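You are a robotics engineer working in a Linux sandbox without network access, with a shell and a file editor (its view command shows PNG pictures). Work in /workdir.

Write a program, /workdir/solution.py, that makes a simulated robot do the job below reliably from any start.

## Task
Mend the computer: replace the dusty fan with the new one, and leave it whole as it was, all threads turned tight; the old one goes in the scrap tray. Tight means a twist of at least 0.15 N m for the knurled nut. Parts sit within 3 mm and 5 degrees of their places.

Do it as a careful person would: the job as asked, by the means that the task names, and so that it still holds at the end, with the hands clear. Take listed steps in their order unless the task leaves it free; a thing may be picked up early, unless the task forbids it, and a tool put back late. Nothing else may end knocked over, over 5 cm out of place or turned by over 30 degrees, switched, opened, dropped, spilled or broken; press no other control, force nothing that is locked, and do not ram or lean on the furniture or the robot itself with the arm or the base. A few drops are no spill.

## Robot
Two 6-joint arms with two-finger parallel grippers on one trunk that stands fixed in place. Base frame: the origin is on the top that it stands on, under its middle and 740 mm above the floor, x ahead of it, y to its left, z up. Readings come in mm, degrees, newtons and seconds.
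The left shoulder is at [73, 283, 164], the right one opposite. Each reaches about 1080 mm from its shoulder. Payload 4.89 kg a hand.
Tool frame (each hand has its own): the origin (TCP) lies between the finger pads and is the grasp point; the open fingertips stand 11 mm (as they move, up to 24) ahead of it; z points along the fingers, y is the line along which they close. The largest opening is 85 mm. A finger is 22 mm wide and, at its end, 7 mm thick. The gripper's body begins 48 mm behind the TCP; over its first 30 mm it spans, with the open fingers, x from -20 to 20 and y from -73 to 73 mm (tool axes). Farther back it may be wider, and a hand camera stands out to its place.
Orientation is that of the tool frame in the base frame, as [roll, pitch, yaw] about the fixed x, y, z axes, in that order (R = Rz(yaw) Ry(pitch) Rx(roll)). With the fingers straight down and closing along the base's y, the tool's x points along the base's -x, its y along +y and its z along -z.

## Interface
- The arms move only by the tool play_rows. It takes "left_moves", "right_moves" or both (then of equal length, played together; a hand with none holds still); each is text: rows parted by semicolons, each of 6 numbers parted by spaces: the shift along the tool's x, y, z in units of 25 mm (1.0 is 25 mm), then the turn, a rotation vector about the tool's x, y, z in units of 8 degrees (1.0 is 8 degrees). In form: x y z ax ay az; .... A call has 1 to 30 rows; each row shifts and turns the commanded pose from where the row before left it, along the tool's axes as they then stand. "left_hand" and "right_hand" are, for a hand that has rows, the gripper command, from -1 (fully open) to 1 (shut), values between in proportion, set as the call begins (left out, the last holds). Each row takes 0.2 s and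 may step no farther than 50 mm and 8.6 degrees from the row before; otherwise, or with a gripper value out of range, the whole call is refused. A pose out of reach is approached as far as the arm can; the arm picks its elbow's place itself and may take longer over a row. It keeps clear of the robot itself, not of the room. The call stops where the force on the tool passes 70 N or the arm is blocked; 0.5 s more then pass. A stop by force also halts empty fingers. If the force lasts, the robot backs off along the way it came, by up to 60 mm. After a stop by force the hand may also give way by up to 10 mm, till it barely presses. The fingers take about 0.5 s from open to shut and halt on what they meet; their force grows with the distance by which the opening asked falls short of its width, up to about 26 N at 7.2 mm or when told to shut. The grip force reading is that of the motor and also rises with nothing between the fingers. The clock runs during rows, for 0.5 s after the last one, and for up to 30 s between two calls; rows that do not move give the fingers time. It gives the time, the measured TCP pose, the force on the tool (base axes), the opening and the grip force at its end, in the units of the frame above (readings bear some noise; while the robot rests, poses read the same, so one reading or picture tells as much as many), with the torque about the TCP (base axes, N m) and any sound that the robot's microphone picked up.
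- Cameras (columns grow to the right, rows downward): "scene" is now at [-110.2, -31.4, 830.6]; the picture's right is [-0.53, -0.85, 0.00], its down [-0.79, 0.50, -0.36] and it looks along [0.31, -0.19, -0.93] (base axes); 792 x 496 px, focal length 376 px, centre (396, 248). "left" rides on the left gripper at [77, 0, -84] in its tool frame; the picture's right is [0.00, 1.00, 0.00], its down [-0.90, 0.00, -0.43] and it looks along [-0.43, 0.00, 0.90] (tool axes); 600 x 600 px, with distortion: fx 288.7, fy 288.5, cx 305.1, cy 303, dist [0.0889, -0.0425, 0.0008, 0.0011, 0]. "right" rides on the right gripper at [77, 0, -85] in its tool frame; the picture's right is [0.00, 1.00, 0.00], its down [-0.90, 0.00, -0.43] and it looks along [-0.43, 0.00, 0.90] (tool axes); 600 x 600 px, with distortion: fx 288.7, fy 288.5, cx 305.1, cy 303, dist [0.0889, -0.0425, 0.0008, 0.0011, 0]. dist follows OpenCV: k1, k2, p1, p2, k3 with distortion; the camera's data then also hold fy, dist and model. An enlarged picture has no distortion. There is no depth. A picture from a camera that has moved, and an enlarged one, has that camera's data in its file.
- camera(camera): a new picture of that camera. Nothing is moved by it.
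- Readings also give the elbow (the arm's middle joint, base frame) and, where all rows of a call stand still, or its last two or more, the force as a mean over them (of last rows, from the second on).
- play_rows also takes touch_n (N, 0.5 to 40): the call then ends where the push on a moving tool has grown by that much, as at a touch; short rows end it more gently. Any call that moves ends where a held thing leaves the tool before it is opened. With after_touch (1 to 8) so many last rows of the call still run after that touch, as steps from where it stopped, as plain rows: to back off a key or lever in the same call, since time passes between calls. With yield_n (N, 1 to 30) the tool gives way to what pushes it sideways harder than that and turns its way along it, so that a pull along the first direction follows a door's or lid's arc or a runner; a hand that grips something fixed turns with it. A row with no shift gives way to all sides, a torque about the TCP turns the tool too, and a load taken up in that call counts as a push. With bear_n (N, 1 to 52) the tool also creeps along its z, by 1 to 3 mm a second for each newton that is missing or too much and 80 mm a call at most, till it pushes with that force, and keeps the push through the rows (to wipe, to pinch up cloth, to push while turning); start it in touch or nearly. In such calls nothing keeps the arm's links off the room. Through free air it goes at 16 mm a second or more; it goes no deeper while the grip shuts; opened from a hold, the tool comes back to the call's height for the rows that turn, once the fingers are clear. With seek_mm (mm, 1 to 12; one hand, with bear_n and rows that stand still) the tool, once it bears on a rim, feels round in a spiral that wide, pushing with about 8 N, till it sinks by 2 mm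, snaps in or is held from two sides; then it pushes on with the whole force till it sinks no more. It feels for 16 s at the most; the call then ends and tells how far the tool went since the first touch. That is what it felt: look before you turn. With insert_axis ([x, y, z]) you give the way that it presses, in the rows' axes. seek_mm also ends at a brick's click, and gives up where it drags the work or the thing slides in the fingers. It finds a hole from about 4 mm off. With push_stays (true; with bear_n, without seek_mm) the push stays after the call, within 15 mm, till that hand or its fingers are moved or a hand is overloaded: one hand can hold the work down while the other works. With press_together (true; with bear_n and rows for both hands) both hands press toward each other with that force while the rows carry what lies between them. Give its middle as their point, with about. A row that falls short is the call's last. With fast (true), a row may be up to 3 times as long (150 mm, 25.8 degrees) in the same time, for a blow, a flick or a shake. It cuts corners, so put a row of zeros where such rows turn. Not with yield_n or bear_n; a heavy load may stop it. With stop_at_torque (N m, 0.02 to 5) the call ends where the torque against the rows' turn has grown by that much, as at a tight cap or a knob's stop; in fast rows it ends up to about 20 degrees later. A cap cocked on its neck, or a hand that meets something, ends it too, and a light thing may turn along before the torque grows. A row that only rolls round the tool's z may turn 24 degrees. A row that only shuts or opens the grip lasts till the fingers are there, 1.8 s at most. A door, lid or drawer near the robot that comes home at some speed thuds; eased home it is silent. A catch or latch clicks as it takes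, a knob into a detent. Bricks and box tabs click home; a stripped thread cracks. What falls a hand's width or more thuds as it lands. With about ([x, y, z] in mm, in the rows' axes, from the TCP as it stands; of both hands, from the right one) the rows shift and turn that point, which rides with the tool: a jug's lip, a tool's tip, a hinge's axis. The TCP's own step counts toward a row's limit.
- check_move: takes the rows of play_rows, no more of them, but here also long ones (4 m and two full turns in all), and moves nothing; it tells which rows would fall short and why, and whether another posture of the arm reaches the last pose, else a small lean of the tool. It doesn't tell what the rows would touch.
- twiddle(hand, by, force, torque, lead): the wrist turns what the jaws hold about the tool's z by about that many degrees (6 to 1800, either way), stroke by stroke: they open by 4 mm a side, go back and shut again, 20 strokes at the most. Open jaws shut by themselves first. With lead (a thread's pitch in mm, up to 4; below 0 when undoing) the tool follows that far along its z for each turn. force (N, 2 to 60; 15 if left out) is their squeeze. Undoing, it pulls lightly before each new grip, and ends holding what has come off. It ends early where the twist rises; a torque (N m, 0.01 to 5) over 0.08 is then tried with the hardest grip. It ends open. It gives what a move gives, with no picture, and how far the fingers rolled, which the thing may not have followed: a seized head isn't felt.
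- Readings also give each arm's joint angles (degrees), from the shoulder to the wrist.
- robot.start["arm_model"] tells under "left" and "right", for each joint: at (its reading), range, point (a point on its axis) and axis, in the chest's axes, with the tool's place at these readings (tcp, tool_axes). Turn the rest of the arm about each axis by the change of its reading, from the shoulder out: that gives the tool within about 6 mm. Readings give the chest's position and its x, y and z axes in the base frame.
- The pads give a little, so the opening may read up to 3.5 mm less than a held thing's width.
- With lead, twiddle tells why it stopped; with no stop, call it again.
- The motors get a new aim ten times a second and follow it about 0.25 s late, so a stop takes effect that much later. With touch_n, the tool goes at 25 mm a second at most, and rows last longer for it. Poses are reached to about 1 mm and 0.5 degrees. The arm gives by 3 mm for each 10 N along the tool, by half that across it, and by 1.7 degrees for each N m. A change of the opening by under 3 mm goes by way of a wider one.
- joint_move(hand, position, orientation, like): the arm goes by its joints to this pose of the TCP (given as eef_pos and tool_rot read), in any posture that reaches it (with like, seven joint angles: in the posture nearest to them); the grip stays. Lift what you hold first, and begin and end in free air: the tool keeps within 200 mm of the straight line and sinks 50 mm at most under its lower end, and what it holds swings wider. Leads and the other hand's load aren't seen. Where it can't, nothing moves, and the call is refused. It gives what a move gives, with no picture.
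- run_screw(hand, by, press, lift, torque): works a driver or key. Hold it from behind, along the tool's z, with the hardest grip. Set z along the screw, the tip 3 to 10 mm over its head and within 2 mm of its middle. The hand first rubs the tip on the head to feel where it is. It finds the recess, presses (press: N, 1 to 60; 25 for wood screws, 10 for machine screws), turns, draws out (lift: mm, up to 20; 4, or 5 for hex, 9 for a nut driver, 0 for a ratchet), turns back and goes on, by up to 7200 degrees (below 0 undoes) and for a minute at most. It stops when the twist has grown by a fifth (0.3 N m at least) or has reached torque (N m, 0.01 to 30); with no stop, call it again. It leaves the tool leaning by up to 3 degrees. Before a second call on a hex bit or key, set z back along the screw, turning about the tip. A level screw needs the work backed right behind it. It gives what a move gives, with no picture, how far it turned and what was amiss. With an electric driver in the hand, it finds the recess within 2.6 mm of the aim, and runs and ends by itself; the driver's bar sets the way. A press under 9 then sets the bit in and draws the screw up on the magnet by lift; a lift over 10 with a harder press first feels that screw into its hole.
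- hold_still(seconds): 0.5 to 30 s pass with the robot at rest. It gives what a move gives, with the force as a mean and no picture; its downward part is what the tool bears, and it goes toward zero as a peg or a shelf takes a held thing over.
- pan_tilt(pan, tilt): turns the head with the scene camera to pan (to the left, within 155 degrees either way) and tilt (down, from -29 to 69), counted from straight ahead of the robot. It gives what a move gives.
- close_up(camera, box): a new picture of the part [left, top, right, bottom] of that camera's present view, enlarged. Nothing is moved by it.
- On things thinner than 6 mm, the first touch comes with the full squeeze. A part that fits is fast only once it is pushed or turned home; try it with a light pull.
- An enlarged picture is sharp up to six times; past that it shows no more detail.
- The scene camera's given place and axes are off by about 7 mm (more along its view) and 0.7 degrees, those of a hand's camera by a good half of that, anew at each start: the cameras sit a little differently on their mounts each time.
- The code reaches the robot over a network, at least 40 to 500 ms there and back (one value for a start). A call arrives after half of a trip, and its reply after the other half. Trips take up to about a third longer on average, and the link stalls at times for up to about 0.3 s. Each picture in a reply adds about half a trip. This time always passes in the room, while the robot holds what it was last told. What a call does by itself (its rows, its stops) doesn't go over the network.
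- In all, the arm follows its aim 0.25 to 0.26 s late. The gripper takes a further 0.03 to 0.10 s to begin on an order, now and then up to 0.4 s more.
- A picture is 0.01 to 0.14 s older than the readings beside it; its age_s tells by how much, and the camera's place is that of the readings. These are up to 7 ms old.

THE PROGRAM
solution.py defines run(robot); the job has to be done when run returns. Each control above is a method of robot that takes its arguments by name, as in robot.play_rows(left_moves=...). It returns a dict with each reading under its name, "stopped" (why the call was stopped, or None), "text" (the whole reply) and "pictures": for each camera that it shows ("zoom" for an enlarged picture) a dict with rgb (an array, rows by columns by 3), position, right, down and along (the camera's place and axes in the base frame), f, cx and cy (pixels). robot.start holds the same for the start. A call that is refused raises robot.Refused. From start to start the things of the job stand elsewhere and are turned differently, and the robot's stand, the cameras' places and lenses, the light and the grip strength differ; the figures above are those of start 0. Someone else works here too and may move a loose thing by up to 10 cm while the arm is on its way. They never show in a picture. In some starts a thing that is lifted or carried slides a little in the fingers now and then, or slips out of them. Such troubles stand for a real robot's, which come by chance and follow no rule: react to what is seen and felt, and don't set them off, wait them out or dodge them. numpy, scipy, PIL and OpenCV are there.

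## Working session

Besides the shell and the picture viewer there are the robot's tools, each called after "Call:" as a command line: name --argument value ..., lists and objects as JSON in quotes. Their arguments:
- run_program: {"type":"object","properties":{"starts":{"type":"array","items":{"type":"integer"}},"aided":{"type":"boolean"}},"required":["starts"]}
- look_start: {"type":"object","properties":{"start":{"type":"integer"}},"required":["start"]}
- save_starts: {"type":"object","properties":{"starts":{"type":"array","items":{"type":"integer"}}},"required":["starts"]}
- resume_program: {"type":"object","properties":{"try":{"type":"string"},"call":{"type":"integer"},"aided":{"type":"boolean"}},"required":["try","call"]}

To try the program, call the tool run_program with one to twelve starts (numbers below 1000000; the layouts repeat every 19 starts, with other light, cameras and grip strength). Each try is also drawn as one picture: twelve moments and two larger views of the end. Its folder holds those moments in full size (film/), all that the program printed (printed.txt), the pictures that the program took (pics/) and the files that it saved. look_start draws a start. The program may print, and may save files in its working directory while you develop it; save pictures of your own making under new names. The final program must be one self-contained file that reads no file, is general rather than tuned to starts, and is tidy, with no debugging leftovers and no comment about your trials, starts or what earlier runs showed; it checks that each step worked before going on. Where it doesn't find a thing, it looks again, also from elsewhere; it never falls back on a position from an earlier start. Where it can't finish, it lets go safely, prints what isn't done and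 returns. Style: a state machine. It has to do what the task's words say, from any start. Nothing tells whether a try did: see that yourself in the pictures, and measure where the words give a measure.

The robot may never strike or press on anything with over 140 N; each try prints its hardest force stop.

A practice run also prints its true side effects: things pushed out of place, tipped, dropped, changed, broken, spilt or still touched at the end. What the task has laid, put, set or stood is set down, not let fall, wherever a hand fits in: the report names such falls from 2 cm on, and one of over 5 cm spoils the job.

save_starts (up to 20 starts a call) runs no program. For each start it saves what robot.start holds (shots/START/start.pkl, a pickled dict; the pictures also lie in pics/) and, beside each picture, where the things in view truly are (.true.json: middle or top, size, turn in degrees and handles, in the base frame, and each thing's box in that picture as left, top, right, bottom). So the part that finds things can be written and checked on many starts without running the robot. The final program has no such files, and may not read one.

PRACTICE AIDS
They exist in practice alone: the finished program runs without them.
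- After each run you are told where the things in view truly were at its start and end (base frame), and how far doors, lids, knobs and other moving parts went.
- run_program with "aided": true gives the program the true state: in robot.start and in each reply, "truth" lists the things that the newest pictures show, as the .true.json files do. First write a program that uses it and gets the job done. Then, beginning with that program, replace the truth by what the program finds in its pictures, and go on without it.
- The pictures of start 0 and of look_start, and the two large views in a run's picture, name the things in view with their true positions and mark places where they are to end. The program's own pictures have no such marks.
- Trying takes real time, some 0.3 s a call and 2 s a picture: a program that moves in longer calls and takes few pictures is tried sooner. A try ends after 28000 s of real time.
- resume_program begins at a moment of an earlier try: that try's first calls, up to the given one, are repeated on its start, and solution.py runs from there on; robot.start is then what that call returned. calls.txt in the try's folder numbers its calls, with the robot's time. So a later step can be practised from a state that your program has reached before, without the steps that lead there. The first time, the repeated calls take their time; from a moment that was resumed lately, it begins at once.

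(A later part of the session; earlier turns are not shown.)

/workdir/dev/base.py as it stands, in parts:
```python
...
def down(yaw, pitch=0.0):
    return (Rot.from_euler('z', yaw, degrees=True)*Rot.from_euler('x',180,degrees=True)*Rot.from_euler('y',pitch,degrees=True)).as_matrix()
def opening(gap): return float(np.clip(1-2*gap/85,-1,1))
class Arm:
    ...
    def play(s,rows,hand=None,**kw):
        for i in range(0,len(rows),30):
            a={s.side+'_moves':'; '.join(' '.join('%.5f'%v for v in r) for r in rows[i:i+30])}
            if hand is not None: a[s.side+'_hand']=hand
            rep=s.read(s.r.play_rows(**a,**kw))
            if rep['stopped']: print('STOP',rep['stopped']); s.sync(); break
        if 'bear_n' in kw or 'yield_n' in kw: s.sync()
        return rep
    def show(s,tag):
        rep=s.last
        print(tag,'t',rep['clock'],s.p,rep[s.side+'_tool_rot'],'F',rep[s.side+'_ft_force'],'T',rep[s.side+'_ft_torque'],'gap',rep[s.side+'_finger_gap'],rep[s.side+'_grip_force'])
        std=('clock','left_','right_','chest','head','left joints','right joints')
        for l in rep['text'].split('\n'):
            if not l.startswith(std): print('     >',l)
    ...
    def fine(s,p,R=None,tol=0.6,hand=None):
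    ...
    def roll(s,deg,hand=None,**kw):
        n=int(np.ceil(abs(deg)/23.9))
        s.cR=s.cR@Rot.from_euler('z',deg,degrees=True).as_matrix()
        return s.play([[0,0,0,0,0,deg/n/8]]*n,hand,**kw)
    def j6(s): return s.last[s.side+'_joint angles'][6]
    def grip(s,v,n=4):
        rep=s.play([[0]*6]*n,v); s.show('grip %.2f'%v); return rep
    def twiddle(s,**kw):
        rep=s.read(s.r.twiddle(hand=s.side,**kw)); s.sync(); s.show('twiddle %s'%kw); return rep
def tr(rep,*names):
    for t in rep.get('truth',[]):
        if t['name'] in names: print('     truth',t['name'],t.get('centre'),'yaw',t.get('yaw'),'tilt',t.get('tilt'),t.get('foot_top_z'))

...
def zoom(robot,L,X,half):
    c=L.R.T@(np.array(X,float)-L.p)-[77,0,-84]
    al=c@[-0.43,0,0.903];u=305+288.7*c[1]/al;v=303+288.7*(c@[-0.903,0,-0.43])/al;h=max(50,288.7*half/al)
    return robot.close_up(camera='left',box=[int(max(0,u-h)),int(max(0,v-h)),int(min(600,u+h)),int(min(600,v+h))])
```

```bash
cd /workdir; d=$(ls -d runs/* | tail -1); echo $d; grep -v "STOP\|truth class" $d/printed.txt | cut -c1-150 | head -n 40; tail -1 $d/calls.txt
```

```text
runs/011_start9
go [461  -1  60] t 310.2 [461.6  -1.1  59. ] [-179.8, 0.2, -179.7] F [-0.1, 0.7, -0.5] T [0.02, -0.01, 0.04] gap 44.7 0.0
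go [484  47  60] t 311.1 [483.8  46.9  58.5] [-179.7, 0.1, -179.7] F [-0.7, 0.0, -0.8] T [-0.05, 0.01, 0.0] gap 44.7 0.0
fine(4) [484.  47.  28.] cmd [485.08  46.82  29.38] t 315.2 [484.3  46.7  28.4] [-179.9, 0.1, -179.7] F [0.4, -0.4, -0.7] T [0.02, 0.03, -0.02] gap 44
grip 1.00 t 316.7 [484.3  46.7  28.4] [-179.9, 0.1, -179.7] F [0.4, -0.6, -0.1] T [-0.05, -0.03, -0.02] gap 24.4 44.1
     truth knurled nut [484.0, 46.0, 7.0] yaw -17.0 tilt 1 [0.0, 14.0]
go [484  47 100] t 318.7 [482.7  48.2  99. ] [-179.9, 0.1, -179.7] F [0.5, -0.6, -0.4] T [-0.01, -0.02, -0.02] gap 24.4 43.8
go [246 101 100] t 320.7 [245.7 103.6  97.9] [-179.9, 0.2, -179.7] F [-0.3, -0.1, -0.4] T [0.04, 0.03, 0.0] gap 24.4 44.1
     truth knurled nut [246.0, 103.0, 77.0] yaw -17.0 tilt 1 [70.0, 84.0]
fine(5) [248. 101.  97.] cmd [249.32 101.96  97.66] t 328.5 [247.5 101.5  97.2] [-179.8, -0.1, -68.4] F [-0.1, -0.5, 0.4] T [0.0, 0.02, -0.02] gap 24.
go [249.3 102.   82.7] t 329.8 [248.3 101.2  92.5] [-179.8, -0.1, -68.4] F [0.3, -0.2, 0.3] T [0.01, -0.01, -0.01] gap 24.4 44.0
     > stopped in row 4 (left hand): the force on the tool changed by as much as was asked; the commanded pose now lies on the row's line, as far alon
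     truth knurled nut [249.0, 101.0, 71.0] yaw 94.0 tilt 1 [64.0, 79.0]
seek t 334.7 [246.2 101.8  86.1] [180.0, -0.6, -68.4] F [0.7, -0.6, -0.3] T [0.0, 0.03, 0.0] gap 24.4 44.0
     > the left tool went since the first touch: [-2.4, 0.5, -6.2]
     > stopped in row 3 (left hand): it sank and bears again, or is held from two sides; the commanded pose is now the measured one
     truth knurled nut [246.0, 101.0, 65.0] yaw 95.0 tilt 0 [58.0, 72.0]
go [246.2 101.8  94.1] t 335.7 [246.8 102.2  93.7] [180.0, -0.7, -68.4] F [0.1, 0.5, -0.4] T [-0.01, -0.03, 0.02] gap 24.4 43.3
fine(1) [246.   99.8  97. ] cmd [246.48  99.56  97.  ] t 337.2 [246.  100.1  97.9] [180.0, -0.6, -68.4] F [-1.5, -0.3, -0.8] T [-0.03, -0.03, -0.01] g
go [246.5  99.6  82. ] t 338.6 [246.1  99.9  92.5] [180.0, -0.6, -68.4] F [-0.5, 0.4, 0.5] T [0.0, -0.01, 0.04] gap 24.4 43.8
     > stopped in row 4 (left hand): the force on the tool changed by as much as was asked; the commanded pose now lies on the row's line, as far alon
     truth knurled nut [246.0, 100.0, 71.0] yaw 95.0 tilt 1 [64.0, 78.0]
seek t 342.2 [245.8 101.   86. ] [179.9, -0.3, -68.5] F [0.4, -0.3, 0.6] T [-0.01, 0.0, 0.0] gap 24.4 43.9
     > the left tool went since the first touch: [-0.4, 1.3, -6.3]
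     > stopped in row 3 (left hand): it sank and bears again, or is held from two sides; the commanded pose is now the measured one
     truth knurled nut [246.0, 101.0, 65.0] yaw 95.0 tilt 0 [58.0, 72.0]
go [245.8 101.   94. ] t 343.2 [246.7 101.4  93.8] [179.9, -0.3, -68.5] F [0.5, 0.3, -0.4] T [0.02, -0.03, 0.01] gap 24.4 44.0
fine(0) [246. 101.  97.] cmd [246. 101.  97.] t 343.9 [245.5 101.2  96.6] [179.9, -0.3, -68.5] F [-0.6, 0.2, -1.6] T [-0.02, -0.01, -0.01] gap 24.4 43
go [246. 101.  82.] t 346.0 [245.3 101.1  86.2] [179.9, -0.3, -68.5] F [0.7, 0.1, -0.2] T [0.05, 0.01, -0.01] gap 24.4 43.6
     > stopped in row 7 (left hand): the force on the tool changed by as much as was asked; the commanded pose now lies on the row's line, as far alon
     truth knurled nut [245.0, 101.0, 65.0] yaw 95.0 tilt 0 [58.0, 72.0]
stroke 0 t 349.6 [245.7 101.2  85.2] [179.8, 0.3, -8.6] F [-4.7, 0.5, 3.6] T [0.01, 0.03, 0.03] gap 24.1 43.7
     truth knurled nut [245.0, 101.0, 64.0] yaw 156.0 tilt 0 [57.0, 71.0]
grip 0.06 t 351.0 [245.7 101.2  85.1] [179.7, 0.2, -8.6] F [-0.5, -0.5, 0.1] T [-0.05, -0.03, 0.0] gap 40.2 0.0
grip 1.00 t 355.3 [245.4 101.2  84.3] [-180.0, -0.2, -68.1] F [-2.0, -1.5, -0.2] T [-0.05, 0.01, 0.04] gap 24.3 43.5
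stroke 1 t 358.9 [245.4 101.3  83.5] [179.8, 0.0, -8.3] F [-1.4, -2.0, 3.4] T [-0.01, 0.03, 0.03] gap 24.3 43.5
     truth knurled nut [245.0, 101.0, 64.0] yaw -144.0 tilt 0 [57.0, 71.0]
grip 0.06 t 360.3 [245.4 101.3  83.4] [179.7, 0.0, -8.5] F [1.0, 0.3, 0.0] T [-0.01, 0.01, -0.02] gap 40.1 0.0
grip 1.00 t 364.6 [245.4 101.5  82. ] [179.7, -0.3, -68.0] F [-2.2, -1.3, 0.0] T [0.0, 0.05, 0.03] gap 23.7 43.9
stroke 2 t 368.2 [245.5 101.3  81.3] [179.8, 0.2, -7.8] F [-4.1, -3.8, 3.5] T [0.04, 0.04, 0.0] gap 23.7 43.8
     truth knurled nut [245.0, 101.0, 63.0] yaw -83.0 tilt 0 [56.0, 70.0]
295 385.0 s camera
```

```bash
cd /workdir; cat dev/base.py > solution.py; cat >> solution.py <<'EOF'
def pic(robot,L,X,half,*names):
    L.play([[0]*6]); r=zoom(robot,L,X,half); tr(r,*names); return r
def run(robot):
    L=Arm(robot,'left')
    L.grip(opening(40),1); L.fine([245,102,81],down(-114)); 
    for k in range(5):
        L.roll(L.j6()-150,hand=opening(40)); L.grip(opening(21.5),2)
        r=L.roll(300,stop_at_torque=0.08); L.show('stroke %d'%k); tr(r,'knurled nut','class computer')
        if r['stopped']: break
        L.grip(opening(40),1)
    L.grip(opening(40),1); L.roll(L.j6()-60); L.grip(1,2)
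    L.roll(-8); L.show('back'); L.roll(-8); L.show('back');L.roll(-8); L.show('back'); tr(L.last,'knurled nut','class computer')
    for k in range(22):
        L.cR=L.cR@Rot.from_euler('z',3,degrees=True).as_matrix()
        r=L.play([[0,0,0,0,0,3/8]]+[[0]*6]*3); print(k,r['left_tool_rot'][2],r['left_ft_torque'],r['left_ft_force'],[(t['yaw'],t['centre']) for t in r['truth'] if t['name'] in ('knurled nut','class computer')])
        if abs(r['left_ft_torque'][2])>0.5: break
    L.grip(opening(40),1); L.roll(-20)
    L.twiddle(by=90,force=15,torque=0.25,lead=1); tr(L.last,'knurled nut','class computer')
    robot.camera(camera='left')
EOF
```

```text
(no output)
```

Call:
resume_program --try "011_start9" --call 295 --aided true

```text
start 9: the program ran to its end; ended at 468 s after 49 calls; force stops 0; side effects: none; picture: runs/012_start9/film.png
truly, at the start (base frame, mm): fan middle [246.0, -76.0, 18.0], turned 154.0 degrees; air duct middle [246.0, 132.0, 46.0], turned -90.0 degrees; knurled nut middle [246.0, 100.0, 60.0], turned -90.0 degrees; dusty fan middle [246.0, 160.0, 43.0], turned -90.0 degrees; scrap tray top [266.0, -231.0, 4.0], turned -90.0 degrees; computer leaflet middle [606.0, 515.0, 133.0], turned -90.0 degrees; vice jaw middle [840.0, 199.0, 130.0], slid to -0.0 (shut 0.0, open 80.0); vice screw bar middle [840.0, 124.0, 106.0], turned to 0.0 degrees (shut 0.0, open 200.0); red patch lead middle [370.0, 530.0, 2.0]; scrap tray middle [266.0, -231.0, 13.0], turned -90.0 degrees
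truly, at the end (base frame, mm): fan middle [245.0, 161.0, 43.0], turned -91.0 degrees; air duct middle [244.0, 133.0, 46.0], turned -90.0 degrees; knurled nut middle [244.0, 101.0, 60.0], turned 62.0 degrees; dusty fan middle [263.0, -229.0, 12.0], turned -89.0 degrees; scrap tray top [265.0, -231.0, 4.0], turned -90.0 degrees; class computer middle [263.0, 130.0, 37.0], turned -91.0 degrees; repair board middle [300.0, 70.0, 5.0], turned -90.0 degrees; scrap tray middle [265.0, -231.0, 13.0], turned -90.0 degrees; red banana plug middle [220.0, 510.0, 6.0], turned 94.0 degrees; vice screw bar middle [840.0, 124.0, 106.0], turned to 0.0 degrees (shut 0.0, open 200.0)
truly, parts that move: vice jaw slides from 0 (shut) to 80 (open) mm: -0 at the start, -0 to -0 on the way, -0 at the end; vice screw bar turns from 0 (shut) to 200 (open) degrees: 0 at the start, 0 to 0 on the way, 0 at the end
 37.0])]
4 -149.5 [-0.05, -0.03, 0.0] [-3.7, 3.9, 0.5] [(113.0, [244.0, 102.0, 60.0]), (-91.0, [262.0, 132.0, 37.0])]
5 -152.4 [-0.1, 0.05, 0.02] [-4.1, 3.9, 1.5] [(110.0, [244.0, 102.0, 60.0]), (-91.0, [262.0, 132.0, 37.0])]
6 -155.7 [-0.05, -0.04, 0.04] [-0.6, 3.4, 0.6] [(107.0, [244.0, 102.0, 60.0]), (-91.0, [262.0, 131.0, 37.0])]
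7 -158.4 [-0.1, -0.04, 0.06] [-0.1, 4.3, 0.7] [(104.0, [244.0, 102.0, 60.0]), (-91.0, [262.0, 131.0, 37.0])]
8 -161.4 [-0.04, 0.0, -0.01] [-1.4, 4.5, 0.7] [(101.0, [244.0, 102.0, 60.0]), (-91.0, [262.0, 131.0, 37.0])]
9 -164.6 [-0.04, 0.02, 0.04] [-0.4, 4.3, -0.2] [(98.0, [244.0, 102.0, 60.0]), (-91.0, [262.0, 131.0, 37.0])]
10 -167.5 [-0.07, -0.02, 0.05] [-0.9, 1.1, 1.9] [(95.0, [244.0, 102.0, 60.0]), (-91.0, [262.0, 131.0, 37.0])]
11 -170.5 [-0.13, 0.03, 0.06] [0.4, 4.3, 0.5] [(92.0, [244.0, 102.0, 60.0]), (-91.0, [262.0, 131.0, 37.0])]
12 -173.5 [0.07, 0.03, 0.05] [0.6, 0.3, 0.2] [(89.0, [244.0, 102.0, 60.0]), (-91.0, [262.0, 131.0, 37.0])]
13 -176.5 [0.15, -0.03, 0.02] [1.3, -0.9, 0.7] [(86.0, [244.0, 102.0, 60.0]), (-91.0, [262.0, 131.0, 37.0])]
14 -179.5 [-0.01, -0.09, 0.08] [2.3, 1.2, 0.4] [(83.0, [244.0, 102.0, 60.0]), (-91.0, [262.0, 131.0, 37.0])]
15 177.4 [0.0, -0.03, 0.03] [0.0, -0.8, -1.4] [(79.0, [244.0, 102.0, 60.0]), (-91.0, [262.0, 131.0, 37.0])]
16 174.6 [-0.07, -0.02, 0.11] [-0.1, 1.6, -1.1] [(77.0, [243.0, 102.0, 60.0]), (-91.0, [262.0, 132.0, 37.0])]
17 171.7 [-0.01, 0.05, 0.11] [-1.0, 2.3, -1.5] [(74.0, [243.0, 102.0, 60.0]), (-92.0, [262.0, 131.0, 37.0])]
18 168.7 [0.07, 0.06, 0.07] [0.0, 0.1, -1.6] [(71.0, [244.0, 101.0, 60.0]), (-91.0, [263.0, 131.0, 37.0])]
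19 165.5 [0.0, 0.1, 0.1] [-1.4, 0.2, -1.2] [(68.0, [244.0, 101.0, 60.0]), (-91.0, [263.0, 130.0, 37.0])]
20 162.6 [0.19, -0.17, 0.06] [0.0, -1.6, -0.2] [(65.0, [244.0, 101.0, 60.0]), (-91.0, [263.0, 130.0, 37.0])]
21 159.7 [-0.13, 0.07, 0.18] [-1.6, 0.9, 0.2] [(62.0, [244.0, 101.0, 60.0]), (-91.0, [263.0, 130.0, 37.0])]
grip 0.06 t 454.8 [244.3 100.7  80.8] [-179.9, -0.3, 159.2] F [-0.2, -0.1, 1.0] T [0.02, 0.01, 0.0] gap 40.3 0.1
twiddle {'by': 90, 'force': 15, 'torque': 0.25, 'lead': 1} t 467.4 [244.9 100.7  80.5] [-179.9, -0.2, 167.4] F [0.1, 0.3, -0.1] T [0.01, 0.02, 0.02] gap 37.2 0.0
     > fingers rolled: 1.0
     > strokes: 2
     > stopped: the twist at the wrist rose to the torque asked for
     truth knurled nut [244.0, 101.0, 60.0] yaw 62.0 tilt 0 [53.0, 67.0]
     truth class computer [263.0, 130.0, 37.0] yaw -91.0 tilt 0 [10.0, 64.0]
```

```bash
cd /workdir; d=$(ls -d runs/* | tail -1); echo $d; grep -v "STOP" $d/printed.txt | cut -c1-150 | head -n 32; tail -1 $d/calls.txt
```

```text
runs/012_start9
grip 0.06 t 386.0 [245.1 102.3  77.1] [180.0, -0.1, -114.4] F [-0.2, 0.2, -0.5] T [0.0, 0.03, -0.02] gap 40.2 0.0
fine(0) [245. 102.  81.] cmd [245. 102.  81.] t 386.8 [245.1 102.4  81.3] [180.0, -0.1, -113.9] F [0.0, -0.8, -1.3] T [0.01, 0.0, 0.01] gap 40.2 0.1
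grip 0.49 t 389.1 [244.6 102.1  81. ] [179.7, -0.1, -68.2] F [-2.5, -1.9, -0.2] T [-0.05, 0.04, 0.03] gap 24.9 19.8
stroke 0 t 392.4 [244.1 101.8  80.1] [-179.9, 0.1, -8.6] F [0.1, 3.5, 0.3] T [0.13, -0.02, 0.03] gap 24.9 19.8
     truth knurled nut [245.0, 102.0, 62.0] yaw -9.0 tilt 0 [55.0, 69.0]
     truth class computer [263.0, 132.0, 37.0] yaw -91.0 tilt 0 [10.0, 64.0]
grip 0.06 t 393.3 [244.5 100.8  80.9] [-179.9, 0.1, -8.6] F [0.6, -0.2, 0.2] T [-0.02, 0.02, 0.01] gap 40.0 0.1
grip 0.49 t 398.0 [244.3 102.9  81.8] [179.8, 0.2, -68.3] F [-2.7, -0.8, 0.3] T [-0.03, -0.02, 0.0] gap 24.6 20.2
stroke 1 t 401.4 [243.9 102.   81.1] [179.8, 0.3, -8.8] F [-2.6, -1.8, -0.9] T [-0.03, 0.05, 0.05] gap 24.6 20.0
     truth knurled nut [245.0, 102.0, 61.0] yaw 51.0 tilt 0 [54.0, 68.0]
     truth class computer [263.0, 132.0, 37.0] yaw -91.0 tilt 0 [10.0, 64.0]
grip 0.06 t 402.3 [244.7 102.4  81.9] [179.9, -0.2, -8.3] F [0.0, -0.7, 0.0] T [0.0, 0.01, -0.01] gap 40.0 0.0
grip 0.49 t 406.6 [245.  101.1  80.4] [-180.0, -0.1, -68.6] F [0.5, -1.4, 0.3] T [0.0, 0.01, 0.01] gap 24.9 20.7
stroke 2 t 410.0 [244.2 102.   80.2] [-179.9, 0.0, -8.7] F [-0.5, -0.8, -1.2] T [0.04, -0.04, -0.05] gap 24.9 21.0
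     truth knurled nut [244.0, 102.0, 60.0] yaw 111.0 tilt 0 [53.0, 68.0]
     truth class computer [262.0, 132.0, 37.0] yaw -91.0 tilt 0 [10.0, 65.0]
grip 0.06 t 410.9 [244.5 102.   82.4] [-179.9, 0.0, -8.6] F [0.0, -0.5, -0.6] T [0.0, -0.01, 0.01] gap 40.2 0.1
grip 0.49 t 415.5 [244.  101.7  81.3] [179.8, -0.2, -68.4] F [-3.1, 0.0, 0.9] T [0.09, 0.0, -0.01] gap 24.6 19.5
stroke 3 t 416.5 [243.7 102.7  81. ] [179.7, 0.0, -87.0] F [1.6, 4.1, 1.1] T [0.03, 0.05, -0.06] gap 24.3 18.4
     > stopped in row 3 (left hand): the torque grew by the amount asked; the commanded pose is now the measured one
     truth knurled nut [244.0, 102.0, 60.0] yaw 105.0 tilt 0 [53.0, 67.0]
     truth class computer [262.0, 132.0, 37.0] yaw -91.0 tilt 0 [10.0, 64.0]
grip 0.06 t 417.4 [243.9 101.8  80.8] [179.7, 0.0, -87.0] F [0.8, 0.3, 0.3] T [0.01, -0.02, -0.02] gap 40.8 0.1
grip 1.00 t 419.8 [243.8 102.2  80.8] [179.8, -0.4, -158.6] F [0.7, 2.2, -0.6] T [0.09, 0.04, 0.01] gap 24.8 43.8
back t 420.5 [243.8 102.2  80.8] [179.8, -0.4, -150.6] F [-0.8, 4.1, 0.3] T [-0.03, -0.02, -0.03] gap 24.8 43.8
back t 421.3 [243.8 102.2  80.9] [180.0, -0.4, -142.8] F [0.2, 0.0, -0.7] T [0.12, 0.02, -0.04] gap 24.8 43.6
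back t 422.1 [243.8 102.2  80.9] [179.9, -0.3, -134.7] F [0.6, 3.0, 0.0] T [0.08, 0.05, -0.04] gap 24.8 44.1
     truth knurled nut [244.0, 102.0, 60.0] yaw 129.0 tilt 0 [53.0, 67.0]
     truth class computer [262.0, 132.0, 37.0] yaw -91.0 tilt 0 [10.0, 64.0]
0 -137.6 [-0.11, -0.07, 0.03] [-1.0, 3.5, 0.9] [(126.0, [244.0, 102.0, 60.0]), (-91.0, [262.0, 132.0, 37.0])]
1 -140.4 [-0.09, -0.07, 0.02] [-0.1, 4.8, 1.2] [(123.0, [244.0, 102.0, 60.0]), (-91.0, [262.0, 132.0, 37.0])]
2 -143.4 [0.15, 0.07, 0.01] [0.8, -0.5, 0.1] [(120.0, [244.0, 102.0, 60.0]), (-91.0, [262.0, 132.0, 37.0])]
344 467.5 s camera
```

```bash
cd /workdir; cat dev/base.py > solution.py; cat >> solution.py <<'EOF'
def st(L,tag):
    r=L.last
    print(tag,'hand',r['left_tool_rot'][2],'T',r['left_ft_torque'],'F',r['left_ft_force'],[(t['yaw'],t['centre']) for t in r['truth'] if t['name'] in ('knurled nut','class computer')],r['left_finger_gap'],[l[:60] for l in r['text'].split('\n') if 'sound' in l or 'crack' in l or 'stopped' in l])
def run(robot):
    L=Arm(robot,'left')
    L.roll(L.j6()-20); L.grip(1,2); st(L,'start')
    L.roll(-110); st(L,'loosened')
    for T in (0.06,0.1,0.15,0.2,0.25,0.3,0.35,0.45,0.6):
        L.grip(opening(36),1); L.grip(1,2)
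        L.cR=L.cR@Rot.from_euler('z',90,degrees=True).as_matrix()
        L.play([[0,0,0,0,0,3/8]]*30,stop_at_torque=T); st(L,'T=%.2f'%T)
        if not L.last['stopped']: 
            if T>0.3: break
    L.grip(opening(40),1)
    robot.camera(camera='left')
EOF
```

```text
(no output)
```

Call:
resume_program --try "012_start9" --call 344 --aided true

```text
start 9: the program ran to its end; ended at 519 s after 32 calls; force stops 0; side effects: none; picture: runs/013_start9/film.png
truly, at the start (base frame, mm): fan middle [246.0, -76.0, 18.0], turned 154.0 degrees; air duct middle [246.0, 132.0, 46.0], turned -90.0 degrees; knurled nut middle [246.0, 100.0, 60.0], turned -90.0 degrees; dusty fan middle [246.0, 160.0, 43.0], turned -90.0 degrees; scrap tray top [266.0, -231.0, 4.0], turned -90.0 degrees; computer leaflet middle [606.0, 515.0, 133.0], turned -90.0 degrees; vice jaw middle [840.0, 199.0, 130.0], slid to -0.0 (shut 0.0, open 80.0); vice screw bar middle [840.0, 124.0, 106.0], turned to 0.0 degrees (shut 0.0, open 200.0); red patch lead middle [370.0, 530.0, 2.0]; scrap tray middle [266.0, -231.0, 13.0], turned -90.0 degrees
truly, at the end (base frame, mm): fan middle [246.0, 161.0, 43.0], turned -91.0 degrees; air duct middle [244.0, 133.0, 46.0], turned -91.0 degrees; knurled nut middle [243.0, 101.0, 60.0], turned 43.0 degrees; dusty fan middle [263.0, -229.0, 12.0], turned -89.0 degrees; scrap tray top [265.0, -231.0, 4.0], turned -90.0 degrees; class computer middle [262.0, 131.0, 37.0], turned -92.0 degrees; repair board middle [300.0, 69.0, 5.0], turned -90.0 degrees; scrap tray middle [265.0, -231.0, 13.0], turned -90.0 degrees; red banana plug middle [220.0, 510.0, 6.0], turned 94.0 degrees; vice screw bar middle [840.0, 124.0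, 106.0], turned to 0.0 degrees (shut 0.0, open 200.0)
truly, parts that move: vice jaw slides from 0 (shut) to 80 (open) mm: -0 at the start, -0 to -0 on the way, -0 at the end; vice screw bar turns from 0 (shut) to 200 (open) degrees: 0 at the start, 0 to 0 on the way, 0 at the end
36.0 0.0
grip 1.00 t 494.4 [244.  101.1  80.7] [179.7, -0.5, 178.9] F [0.4, -1.7, -0.3] T [-0.01, 0.08, -0.03] gap 23.7 43.5
STOP stopped in row 3 (left hand): the torque grew by the amount asked; the commanded pose is now the measured one
T=0.25 hand 173.4 T [-0.07, 0.06, -0.11] F [-0.2, 0.7, -0.6] [(69.0, [243.0, 101.0, 60.0]), (-92.0, [262.0, 131.0, 37.0])] 23.7 ['stopped in row 3 (left hand): the torque grew by the amount ']
grip 0.15 t 496.6 [244.  101.   80.6] [179.7, -0.5, 173.5] F [0.0, 0.4, -0.6] T [0.03, 0.01, 0.01] gap 36.0 0.1
grip 1.00 t 497.8 [244.  101.   80.7] [179.7, -0.5, 173.5] F [1.2, -1.1, -0.8] T [0.04, -0.03, -0.02] gap 24.0 43.8
STOP stopped in row 3 (left hand): the torque grew by the amount asked; the commanded pose is now the measured one
T=0.30 hand 168.6 T [-0.16, 0.08, -0.08] F [-1.0, 0.5, 1.8] [(64.0, [243.0, 101.0, 60.0]), (-92.0, [262.0, 130.0, 37.0])] 24.0 ['stopped in row 3 (left hand): the torque grew by the amount ']
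grip 0.15 t 499.9 [244.1 100.9  80.6] [179.8, -0.6, 168.7] F [0.6, 0.1, 0.5] T [0.02, -0.03, -0.02] gap 35.9 0.0
grip 1.00 t 501.1 [244.1 100.9  80.7] [179.8, -0.6, 168.7] F [-1.0, 1.0, 1.3] T [-0.2, 0.03, 0.06] gap 23.9 44.0
STOP stopped in row 3 (left hand): the torque grew by the amount asked; the commanded pose is now the measured one
T=0.35 hand 163.4 T [-0.03, 0.1, -0.07] F [0.3, -0.8, 0.6] [(59.0, [243.0, 101.0, 60.0]), (-92.0, [262.0, 130.0, 37.0])] 23.9 ['stopped in row 3 (left hand): the torque grew by the amount ']
grip 0.15 t 503.3 [244.1 100.8  80.6] [179.8, -0.6, 164.0] F [-0.3, 0.9, -0.1] T [-0.03, 0.0, 0.02] gap 36.0 0.1
grip 1.00 t 504.4 [244.1 100.8  80.6] [179.8, -0.6, 164.0] F [0.1, 0.0, 1.0] T [0.12, -0.07, -0.01] gap 23.9 43.7
STOP stopped in row 7 (left hand): the torque grew by the amount asked; the commanded pose is now the measured one
T=0.45 hand 147.8 T [-0.17, 0.13, 0.04] F [0.4, -0.3, 0.6] [(47.0, [243.0, 101.0, 60.0]), (-92.0, [262.0, 130.0, 37.0])] 24.2 ['stopped in row 7 (left hand): the torque grew by the amount ']
grip 0.15 t 508.4 [244.5 100.3  80.6] [180.0, -0.6, 147.8] F [-0.2, -0.3, 0.1] T [-0.02, 0.02, 0.0] gap 36.4 0.1
grip 1.00 t 509.6 [244.4 100.3  80.6] [-180.0, -0.6, 148.0] F [-1.0, 0.5, 1.1] T [-0.05, 0.03, 0.01] gap 24.6 44.2
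T=0.60 hand 58.3 T [-0.01, -0.08, 0.24] F [-4.1, 1.0, 0.4] [(43.0, [243.0, 101.0, 60.0]), (-92.0, [262.0, 131.0, 37.0])] 23.9 []
grip 0.06 t 519.2 [243.7  99.2  81.3] [-179.4, 0.1, 57.8] F [0.2, -0.2, 0.1] T [0.02, 0.02, 0.0] gap 39.9 0.1
```

```bash
cd /workdir; d=$(ls -d runs/* | tail -1); echo $d; grep "hand " $d/printed.txt | cut -c1-260 | head -n 32; tail -1 $d/calls.txt
```

```text
runs/013_start9
start hand 161.8 T [-0.22, 0.11, 0.1] F [-0.6, 1.5, 1.4] [(62.0, [244.0, 101.0, 60.0]), (-92.0, [263.0, 130.0, 37.0])] 24.0 []
loosened hand -88.3 T [0.02, -0.04, 0.01] F [-6.1, 3.4, 2.1] [(167.0, [244.0, 101.0, 60.0]), (-92.0, [263.0, 130.0, 37.0])] 23.9 []
T=0.06 hand -158.8 T [0.01, 0.0, 0.01] F [0.1, 0.1, 0.6] [(97.0, [243.0, 101.0, 60.0]), (-92.0, [262.0, 130.0, 37.0])] 24.1 ['stopped in row 24 (left hand): the torque grew by the amount']
T=0.10 hand -170.9 T [-0.12, 0.04, -0.06] F [0.5, 1.0, 0.4] [(85.0, [243.0, 101.0, 60.0]), (-92.0, [262.0, 130.0, 37.0])] 24.1 ['stopped in row 5 (left hand): the torque grew by the amount ']
T=0.15 hand -176.9 T [0.03, 0.02, -0.07] F [1.1, -0.8, -0.3] [(79.0, [243.0, 101.0, 60.0]), (-92.0, [262.0, 130.0, 37.0])] 24.0 ['stopped in row 3 (left hand): the torque grew by the amount ']
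T=0.20 hand 178.9 T [0.13, -0.03, -0.16] F [0.5, 0.3, -0.3] [(74.0, [243.0, 101.0, 60.0]), (-92.0, [262.0, 131.0, 37.0])] 24.1 ['stopped in row 3 (left hand): the torque grew by the amount ']
T=0.25 hand 173.4 T [-0.07, 0.06, -0.11] F [-0.2, 0.7, -0.6] [(69.0, [243.0, 101.0, 60.0]), (-92.0, [262.0, 131.0, 37.0])] 23.7 ['stopped in row 3 (left hand): the torque grew by the amount ']
T=0.30 hand 168.6 T [-0.16, 0.08, -0.08] F [-1.0, 0.5, 1.8] [(64.0, [243.0, 101.0, 60.0]), (-92.0, [262.0, 130.0, 37.0])] 24.0 ['stopped in row 3 (left hand): the torque grew by the amount ']
T=0.35 hand 163.4 T [-0.03, 0.1, -0.07] F [0.3, -0.8, 0.6] [(59.0, [243.0, 101.0, 60.0]), (-92.0, [262.0, 130.0, 37.0])] 23.9 ['stopped in row 3 (left hand): the torque grew by the amount ']
T=0.45 hand 147.8 T [-0.17, 0.13, 0.04] F [0.4, -0.3, 0.6] [(47.0, [243.0, 101.0, 60.0]), (-92.0, [262.0, 130.0, 37.0])] 24.2 ['stopped in row 7 (left hand): the torque grew by the amount ']
T=0.60 hand 58.3 T [-0.01, -0.08, 0.24] F [-4.1, 1.0, 0.4] [(43.0, [243.0, 101.0, 60.0]), (-92.0, [262.0, 131.0, 37.0])] 23.9 []
376 519.2 s camera
```

```bash
cd /workdir && ls && cat dev/base.py && cat dev/mont.py && ls runs && cat solution.py | tail -60
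```

```text
dev
pics
runs
shots
solution.py
start0
import numpy as np, cv2, time, pickle
np.set_printoptions(suppress=True,precision=2)
from scipy.spatial.transform import Rotation as Rot

def down(yaw, pitch=0.0):
    return (Rot.from_euler('z', yaw, degrees=True)*Rot.from_euler('x',180,degrees=True)*Rot.from_euler('y',pitch,degrees=True)).as_matrix()
def opening(gap): return float(np.clip(1-2*gap/85,-1,1))
class Arm:
    def __init__(s, robot, side):
        s.r=robot; s.side=side; s.n=0
        s.read(robot.start if side+"_eef_pos" in robot.start else robot.hold_still(seconds=0.5)); s.sync()
    def read(s,rep):
        s.last=rep
        s.p=np.array(rep[s.side+'_eef_pos'],float)
        s.R=Rot.from_euler('xyz',rep[s.side+'_tool_rot'],degrees=True).as_matrix()
        return rep
    def sync(s): s.cp,s.cR=s.p.copy(),s.R.copy()
    def rows(s,p,R,step=40,turn=8):
        p=np.array(p,float)
        rv=Rot.from_matrix(s.cR.T@R).as_rotvec(degrees=True)
        n=int(max(1,np.ceil(np.linalg.norm(p-s.cp)/step),np.ceil(np.linalg.norm(rv)/turn)))
        out=[];Rc=s.cR
        for i in range(n):
            d=Rc.T@(p-s.cp)/n
            out.append(list(d/25)+list(rv/n/8))
            Rc=Rc@Rot.from_rotvec(rv/n,degrees=True).as_matrix()
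        s.cp,s.cR=p,R
        return out
    def play(s,rows,hand=None,**kw):
        for i in range(0,len(rows),30):
            a={s.side+'_moves':'; '.join(' '.join('%.5f'%v for v in r) for r in rows[i:i+30])}
            if hand is not None: a[s.side+'_hand']=hand
            rep=s.read(s.r.play_rows(**a,**kw))
            if rep['stopped']: print('STOP',rep['stopped']); s.sync(); break
        if 'bear_n' in kw or 'yield_n' in kw: s.sync()
        return rep
    def show(s,tag):
        rep=s.last
        print(tag,'t',rep['clock'],s.p,rep[s.side+'_tool_rot'],'F',rep[s.side+'_ft_force'],'T',rep[s.side+'_ft_torque'],'gap',rep[s.side+'_finger_gap'],rep[s.side+'_grip_force'])
        std=('clock','left_','right_','chest','head','left joints','right joints')
        for l in rep['text'].split('\n'):
            if not l.startswith(std): print('     >',l)
    def go(s,p,R=None,hand=None,step=40,turn=8,**kw):
        if R is None: R=s.cR
        rep=s.play(s.rows(p,R,step,turn),hand,**kw)
        s.show('go %s'%np.round(p,1))
        return rep
    def fine(s,p,R=None,tol=0.6,hand=None):
        if R is None: R=s.cR
        p=np.array(p,float)
        s.play(s.rows(p,R,25),hand)
        for k in range(6):
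            e=p-s.p
            if np.linalg.norm(e[:2])<tol and abs(e[2])<1.0: break
            s.play(s.rows(s.cp+0.6*e,R))
        s.show('fine(%d) %s cmd %s'%(k,np.round(p,1),s.cp))
    def roll(s,deg,hand=None,**kw):
        n=int(np.ceil(abs(deg)/23.9))
        s.cR=s.cR@Rot.from_euler('z',deg,degrees=True).as_matrix()
        return s.play([[0,0,0,0,0,deg/n/8]]*n,hand,**kw)
    def j6(s): return s.last[s.side+'_joint angles'][6]
    def grip(s,v,n=4):
        rep=s.play([[0]*6]*n,v); s.show('grip %.2f'%v); return rep
    def twiddle(s,**kw):
        rep=s.read(s.r.twiddle(hand=s.side,**kw)); s.sync(); s.show('twiddle %s'%kw); return rep
def tr(rep,*names):
    for t in rep.get('truth',[]):
        if t['name'] in names: print('     truth',t['name'],t.get('centre'),'yaw',t.get('yaw'),'tilt',t.get('tilt'),t.get('foot_top_z'))

def truth(rep,name):
    return [t for t in rep['truth'] if t['name']==name and 'centre' in t][0]
def zoom(robot,L,X,half):
    c=L.R.T@(np.array(X,float)-L.p)-[77,0,-84]
    al=c@[-0.43,0,0.903];u=305+288.7*c[1]/al;v=303+288.7*(c@[-0.903,0,-0.43])/al;h=max(50,288.7*half/al)
    return robot.close_up(camera='left',box=[int(max(0,u-h)),int(max(0,v-h)),int(min(600,u+h)),int(min(600,v+h))])
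import sys, numpy as np
from PIL import Image, ImageDraw
def mont(files, out, cols=2, size=None, rot=False):
    ims=[Image.open(f).convert('RGB') for f in files]
    if size: ims=[i.resize((size,int(size*i.height/i.width)),Image.LANCZOS) for i in ims]
    if rot: ims=[i.rotate(180) for i in ims]
    w=max(i.width for i in ims);h=max(i.height for i in ims)
    rows=(len(ims)+cols-1)//cols
    M=Image.new('RGB',(w*cols,h*rows))
    for k,(i,f) in enumerate(zip(ims,files)):
        ImageDraw.Draw(i).text((3,3),'/'.join(f.split('/')[-3:]).replace('/pics',''),fill=(255,255,0))
        M.paste(i,(k%cols*w,k//cols*h))
    M.save(out)
if __name__=='__main__':
    import argparse
    a=argparse.ArgumentParser();a.add_argument('f',nargs='+');a.add_argument('-o',default='/tmp/m.png');a.add_argument('-c',type=int,default=2);a.add_argument('-s',type=int);a.add_argument('-r',action='store_true')
    a=a.parse_args();mont(a.f,a.o,a.c,a.s,a.r)
002_start9
003_start9
004_start9
005_start9
006_start9
007_start9
008_start9
009_start9
010_start9
011_start9
012_start9
013_start9
            a={s.side+'_moves':'; '.join(' '.join('%.5f'%v for v in r) for r in rows[i:i+30])}
            if hand is not None: a[s.side+'_hand']=hand
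            rep=s.read(s.r.play_rows(**a,**kw))
            if rep['stopped']: print('STOP',rep['stopped']); s.sync(); break
        if 'bear_n' in kw or 'yield_n' in kw: s.sync()
        return rep
    def show(s,tag):
        rep=s.last
        print(tag,'t',rep['clock'],s.p,rep[s.side+'_tool_rot'],'F',rep[s.side+'_ft_force'],'T',rep[s.side+'_ft_torque'],'gap',rep[s.side+'_finger_gap'],rep[s.side+'_grip_force'])
        std=('clock','left_','right_','chest','head','left joints','right joints')
        for l in rep['text'].split('\n'):
            if not l.startswith(std): print('     >',l)
    def go(s,p,R=None,hand=None,step=40,turn=8,**kw):
        if R is None: R=s.cR
        rep=s.play(s.rows(p,R,step,turn),hand,**kw)
        s.show('go %s'%np.round(p,1))
        return rep
    def fine(s,p,R=None,tol=0.6,hand=None):
        if R is None: R=s.cR
        p=np.array(p,float)
        s.play(s.rows(p,R,25),hand)
        for k in range(6):
            e=p-s.p
            if np.linalg.norm(e[:2])<tol and abs(e[2])<1.0: break
            s.play(s.rows(s.cp+0.6*e,R))
        s.show('fine(%d) %s cmd %s'%(k,np.round(p,1),s.cp))
    def roll(s,deg,hand=None,**kw):
        n=int(np.ceil(abs(deg)/23.9))
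        s.cR=s.cR@Rot.from_euler('z',deg,degrees=True).as_matrix()
        return s.play([[0,0,0,0,0,deg/n/8]]*n,hand,**kw)
    def j6(s): return s.last[s.side+'_joint angles'][6]
    def grip(s,v,n=4):
        rep=s.play([[0]*6]*n,v); s.show('grip %.2f'%v); return rep
    def twiddle(s,**kw):
        rep=s.read(s.r.twiddle(hand=s.side,**kw)); s.sync(); s.show('twiddle %s'%kw); return rep
def tr(rep,*names):
    for t in rep.get('truth',[]):
        if t['name'] in names: print('     truth',t['name'],t.get('centre'),'yaw',t.get('yaw'),'tilt',t.get('tilt'),t.get('foot_top_z'))

def truth(rep,name):
    return [t for t in rep['truth'] if t['name']==name and 'centre' in t][0]
def zoom(robot,L,X,half):
    c=L.R.T@(np.array(X,float)-L.p)-[77,0,-84]
    al=c@[-0.43,0,0.903];u=305+288.7*c[1]/al;v=303+288.7*(c@[-0.903,0,-0.43])/al;h=max(50,288.7*half/al)
    return robot.close_up(camera='left',box=[int(max(0,u-h)),int(max(0,v-h)),int(min(600,u+h)),int(min(600,v+h))])
def st(L,tag):
    r=L.last
    print(tag,'hand',r['left_tool_rot'][2],'T',r['left_ft_torque'],'F',r['left_ft_force'],[(t['yaw'],t['centre']) for t in r['truth'] if t['name'] in ('knurled nut','class computer')],r['left_finger_gap'],[l[:60] for l in r['text'].split('\n') if 'sound' in l or 'crack' in l or 'stopped' in l])
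def run(robot):
    L=Arm(robot,'left')
    L.roll(L.j6()-20); L.grip(1,2); st(L,'start')
    L.roll(-110); st(L,'loosened')
    for T in (0.06,0.1,0.15,0.2,0.25,0.3,0.35,0.45,0.6):
        L.grip(opening(36),1); L.grip(1,2)
        L.cR=L.cR@Rot.from_euler('z',90,degrees=True).as_matrix()
        L.play([[0,0,0,0,0,3/8]]*30,stop_at_torque=T); st(L,'T=%.2f'%T)
        if not L.last['stopped']: 
            if T>0.3: break
    L.grip(opening(40),1)
    robot.camera(camera='left')
```

```bash
cd /workdir && ls shots/9 shots/9/pics && cat shots/9/pics/000_scene.json && echo && cat shots/9/pics/000_scene.true.json && ls runs/006_start9/pics runs/007_start9/pics runs/008_start9/pics runs/009_start9/pics runs/011_start9/pics
```

```text
shots/9:
pics
start.pkl

shots/9/pics:
000_left.json
000_left.png
000_left.true.json
000_right.json
000_right.png
000_right.true.json
000_scene.json
000_scene.png
000_scene.true.json
{"position": [-98.6, 5.5, 832.7], "right": [0.0884, -0.9961, 0.0], "down": [-0.9156, -0.0812, -0.3938], "along": [0.3922, 0.0348, -0.9192], "f": 396.7, "cx": 396.0, "cy": 248.0, "age_s": 0.013}
{"time_s": 0.0, "things": [{"name": "fan", "centre": [246.0, -76.0, 18.0], "size": [50.0, 50.0, 15.0], "yaw": 154.0, "tilt": 0, "foot_top_z": [10.0, 25.0], "box": [430, 235, 460, 265]}, {"name": "air duct", "centre": [246.0, 132.0, 46.0], "size": [113.0, 57.0, 14.0], "yaw": -90.0, "tilt": 0, "foot_top_z": [39.0, 53.0], "box": [322, 223, 378, 253]}, {"name": "knurled nut", "centre": [246.0, 100.0, 60.0], "size": [25.0, 25.0, 14.0], "yaw": -90.0, "tilt": 0, "foot_top_z": [53.0, 67.0], "box": [358, 230, 371, 242]}, {"name": "dusty fan", "centre": [246.0, 160.0, 43.0], "size": [50.0, 50.0, 15.0], "yaw": -90.0, "tilt": 0, "foot_top_z": [35.0, 50.0], "box": [327, 227, 347, 245]},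 {"name": "scrap tray", "top": [266.0, -231.0, 4.0], "size": [110.0, 90.0], "yaw": -90.0}, {"name": "computer leaflet", "centre": [606.0, 515.0, 133.0], "size": [420.0, 193.0, 265.0], "yaw": -90.0, "tilt": 0, "foot_top_z": [0.0, 265.0], "box": [87, 0, 311, 145]}, {"name": "vice jaw", "centre": [840.0, 199.0, 130.0], "moves": "slides", "axis": [0.0, -1.0, 0.0], "now": -0.0, "shut_open": [0.0, 80.0], "box": [303, 0, 375, 36]}, {"name": "vice screw bar", "centre": [840.0, 124.0, 106.0], "handles": [[840.0, 123.0, 106.0]], "moves": "turns", "axis": [0.0, -1.0, 0.0], "pivot": [840.0, 141.0, 106.0], "now": 0.0, "shut_open": [0.0, 200.0], "box": [373, 0, 386, 45]}, {"name": "red patch lead", "centre": [370.0, 530.0, 2.0], "corners": [[245.0, 510.0, 6.0], [480.0, 517.0, 2.0], [482.0, 545.0, 2.0], [245.0, 550.0, 6.0]], "top_z": 6.0, "box": [184, 146, 215, 211]}, {"name": "scrap tray", "centre": [266.0, -231.0, 13.0], "size": [120.0, 100.0, 26.0], "yaw": -90.0, "tilt": 0, "foot_top_z": [0.0, 26.0], "box": [487, 224, 544, 272]}]}runs/006_start9/pics:
000_left.json
000_left.png
000_right.json
000_right.png
000_scene.json
000_scene.png
004_zoom.json
004_zoom.png
008_zoom.json
008_zoom.png
011_zoom.json
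011_zoom.png
015_zoom.json
015_zoom.png
018_zoom.json
018_zoom.png
022_zoom.json
022_zoom.png
026_zoom.json
026_zoom.png
095_left.json
095_left.png
096_zoom.json
096_zoom.png

runs/007_start9/pics:
097_zoom.json
097_zoom.png
105_zoom.json
105_zoom.png
107_left.json
107_left.png
110_zoom.json
110_zoom.png
118_left.json
118_left.png
121_zoom.json
121_zoom.png
124_left.json
124_left.png
131_zoom.json
131_zoom.png
135_zoom.json
135_zoom.png
138_zoom.json
138_zoom.png
141_zoom.json
141_zoom.png
150_zoom.json
150_zoom.png
153_zoom.json
153_zoom.png
155_left.json
155_left.png
163_zoom.json
163_zoom.png
167_zoom.json
167_zoom.png
170_zoom.json
170_zoom.png
172_zoom.json
172_zoom.png
176_zoom.json
176_zoom.png
177_scene.json
177_scene.png

runs/008_start9/pics:
179_scene.json
179_scene.png
182_zoom.json
182_zoom.png
185_zoom.json
185_zoom.png
190_zoom.json
190_zoom.png
195_zoom.json
195_zoom.png
199_zoom.json
199_zoom.png
227_zoom.json
227_zoom.png

runs/009_start9/pics:
229_zoom.json
229_zoom.png
234_zoom.json
234_zoom.png
244_zoom.json
244_zoom.png
248_zoom.json
248_zoom.png
272_zoom.json
272_zoom.png
284_zoom.json
284_zoom.png
288_zoom.json
288_zoom.png
320_left.json
320_left.png

runs/011_start9/pics:
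289_left.json
289_left.png
300_zoom.json
300_zoom.png
304_zoom.json
304_zoom.png
343_left.json
343_left.png
```

```bash
cd /workdir && python3 dev/mont.py shots/{0,1,3,5,13,15}/pics/000_scene.png -c 2 -o /tmp/m1.png && python3 dev/mont.py shots/{16,17,2,4,6,7}/pics/000_scene.png -c 2 -o /tmp/m2.png && python3 dev/mont.py runs/006_start9/pics/{004,008,011,015,018,022,026,096}_zoom.png runs/006_start9/pics/095_left.png -c 3 -s 500 -o /tmp/m3.png
```

```text
(no output)
```

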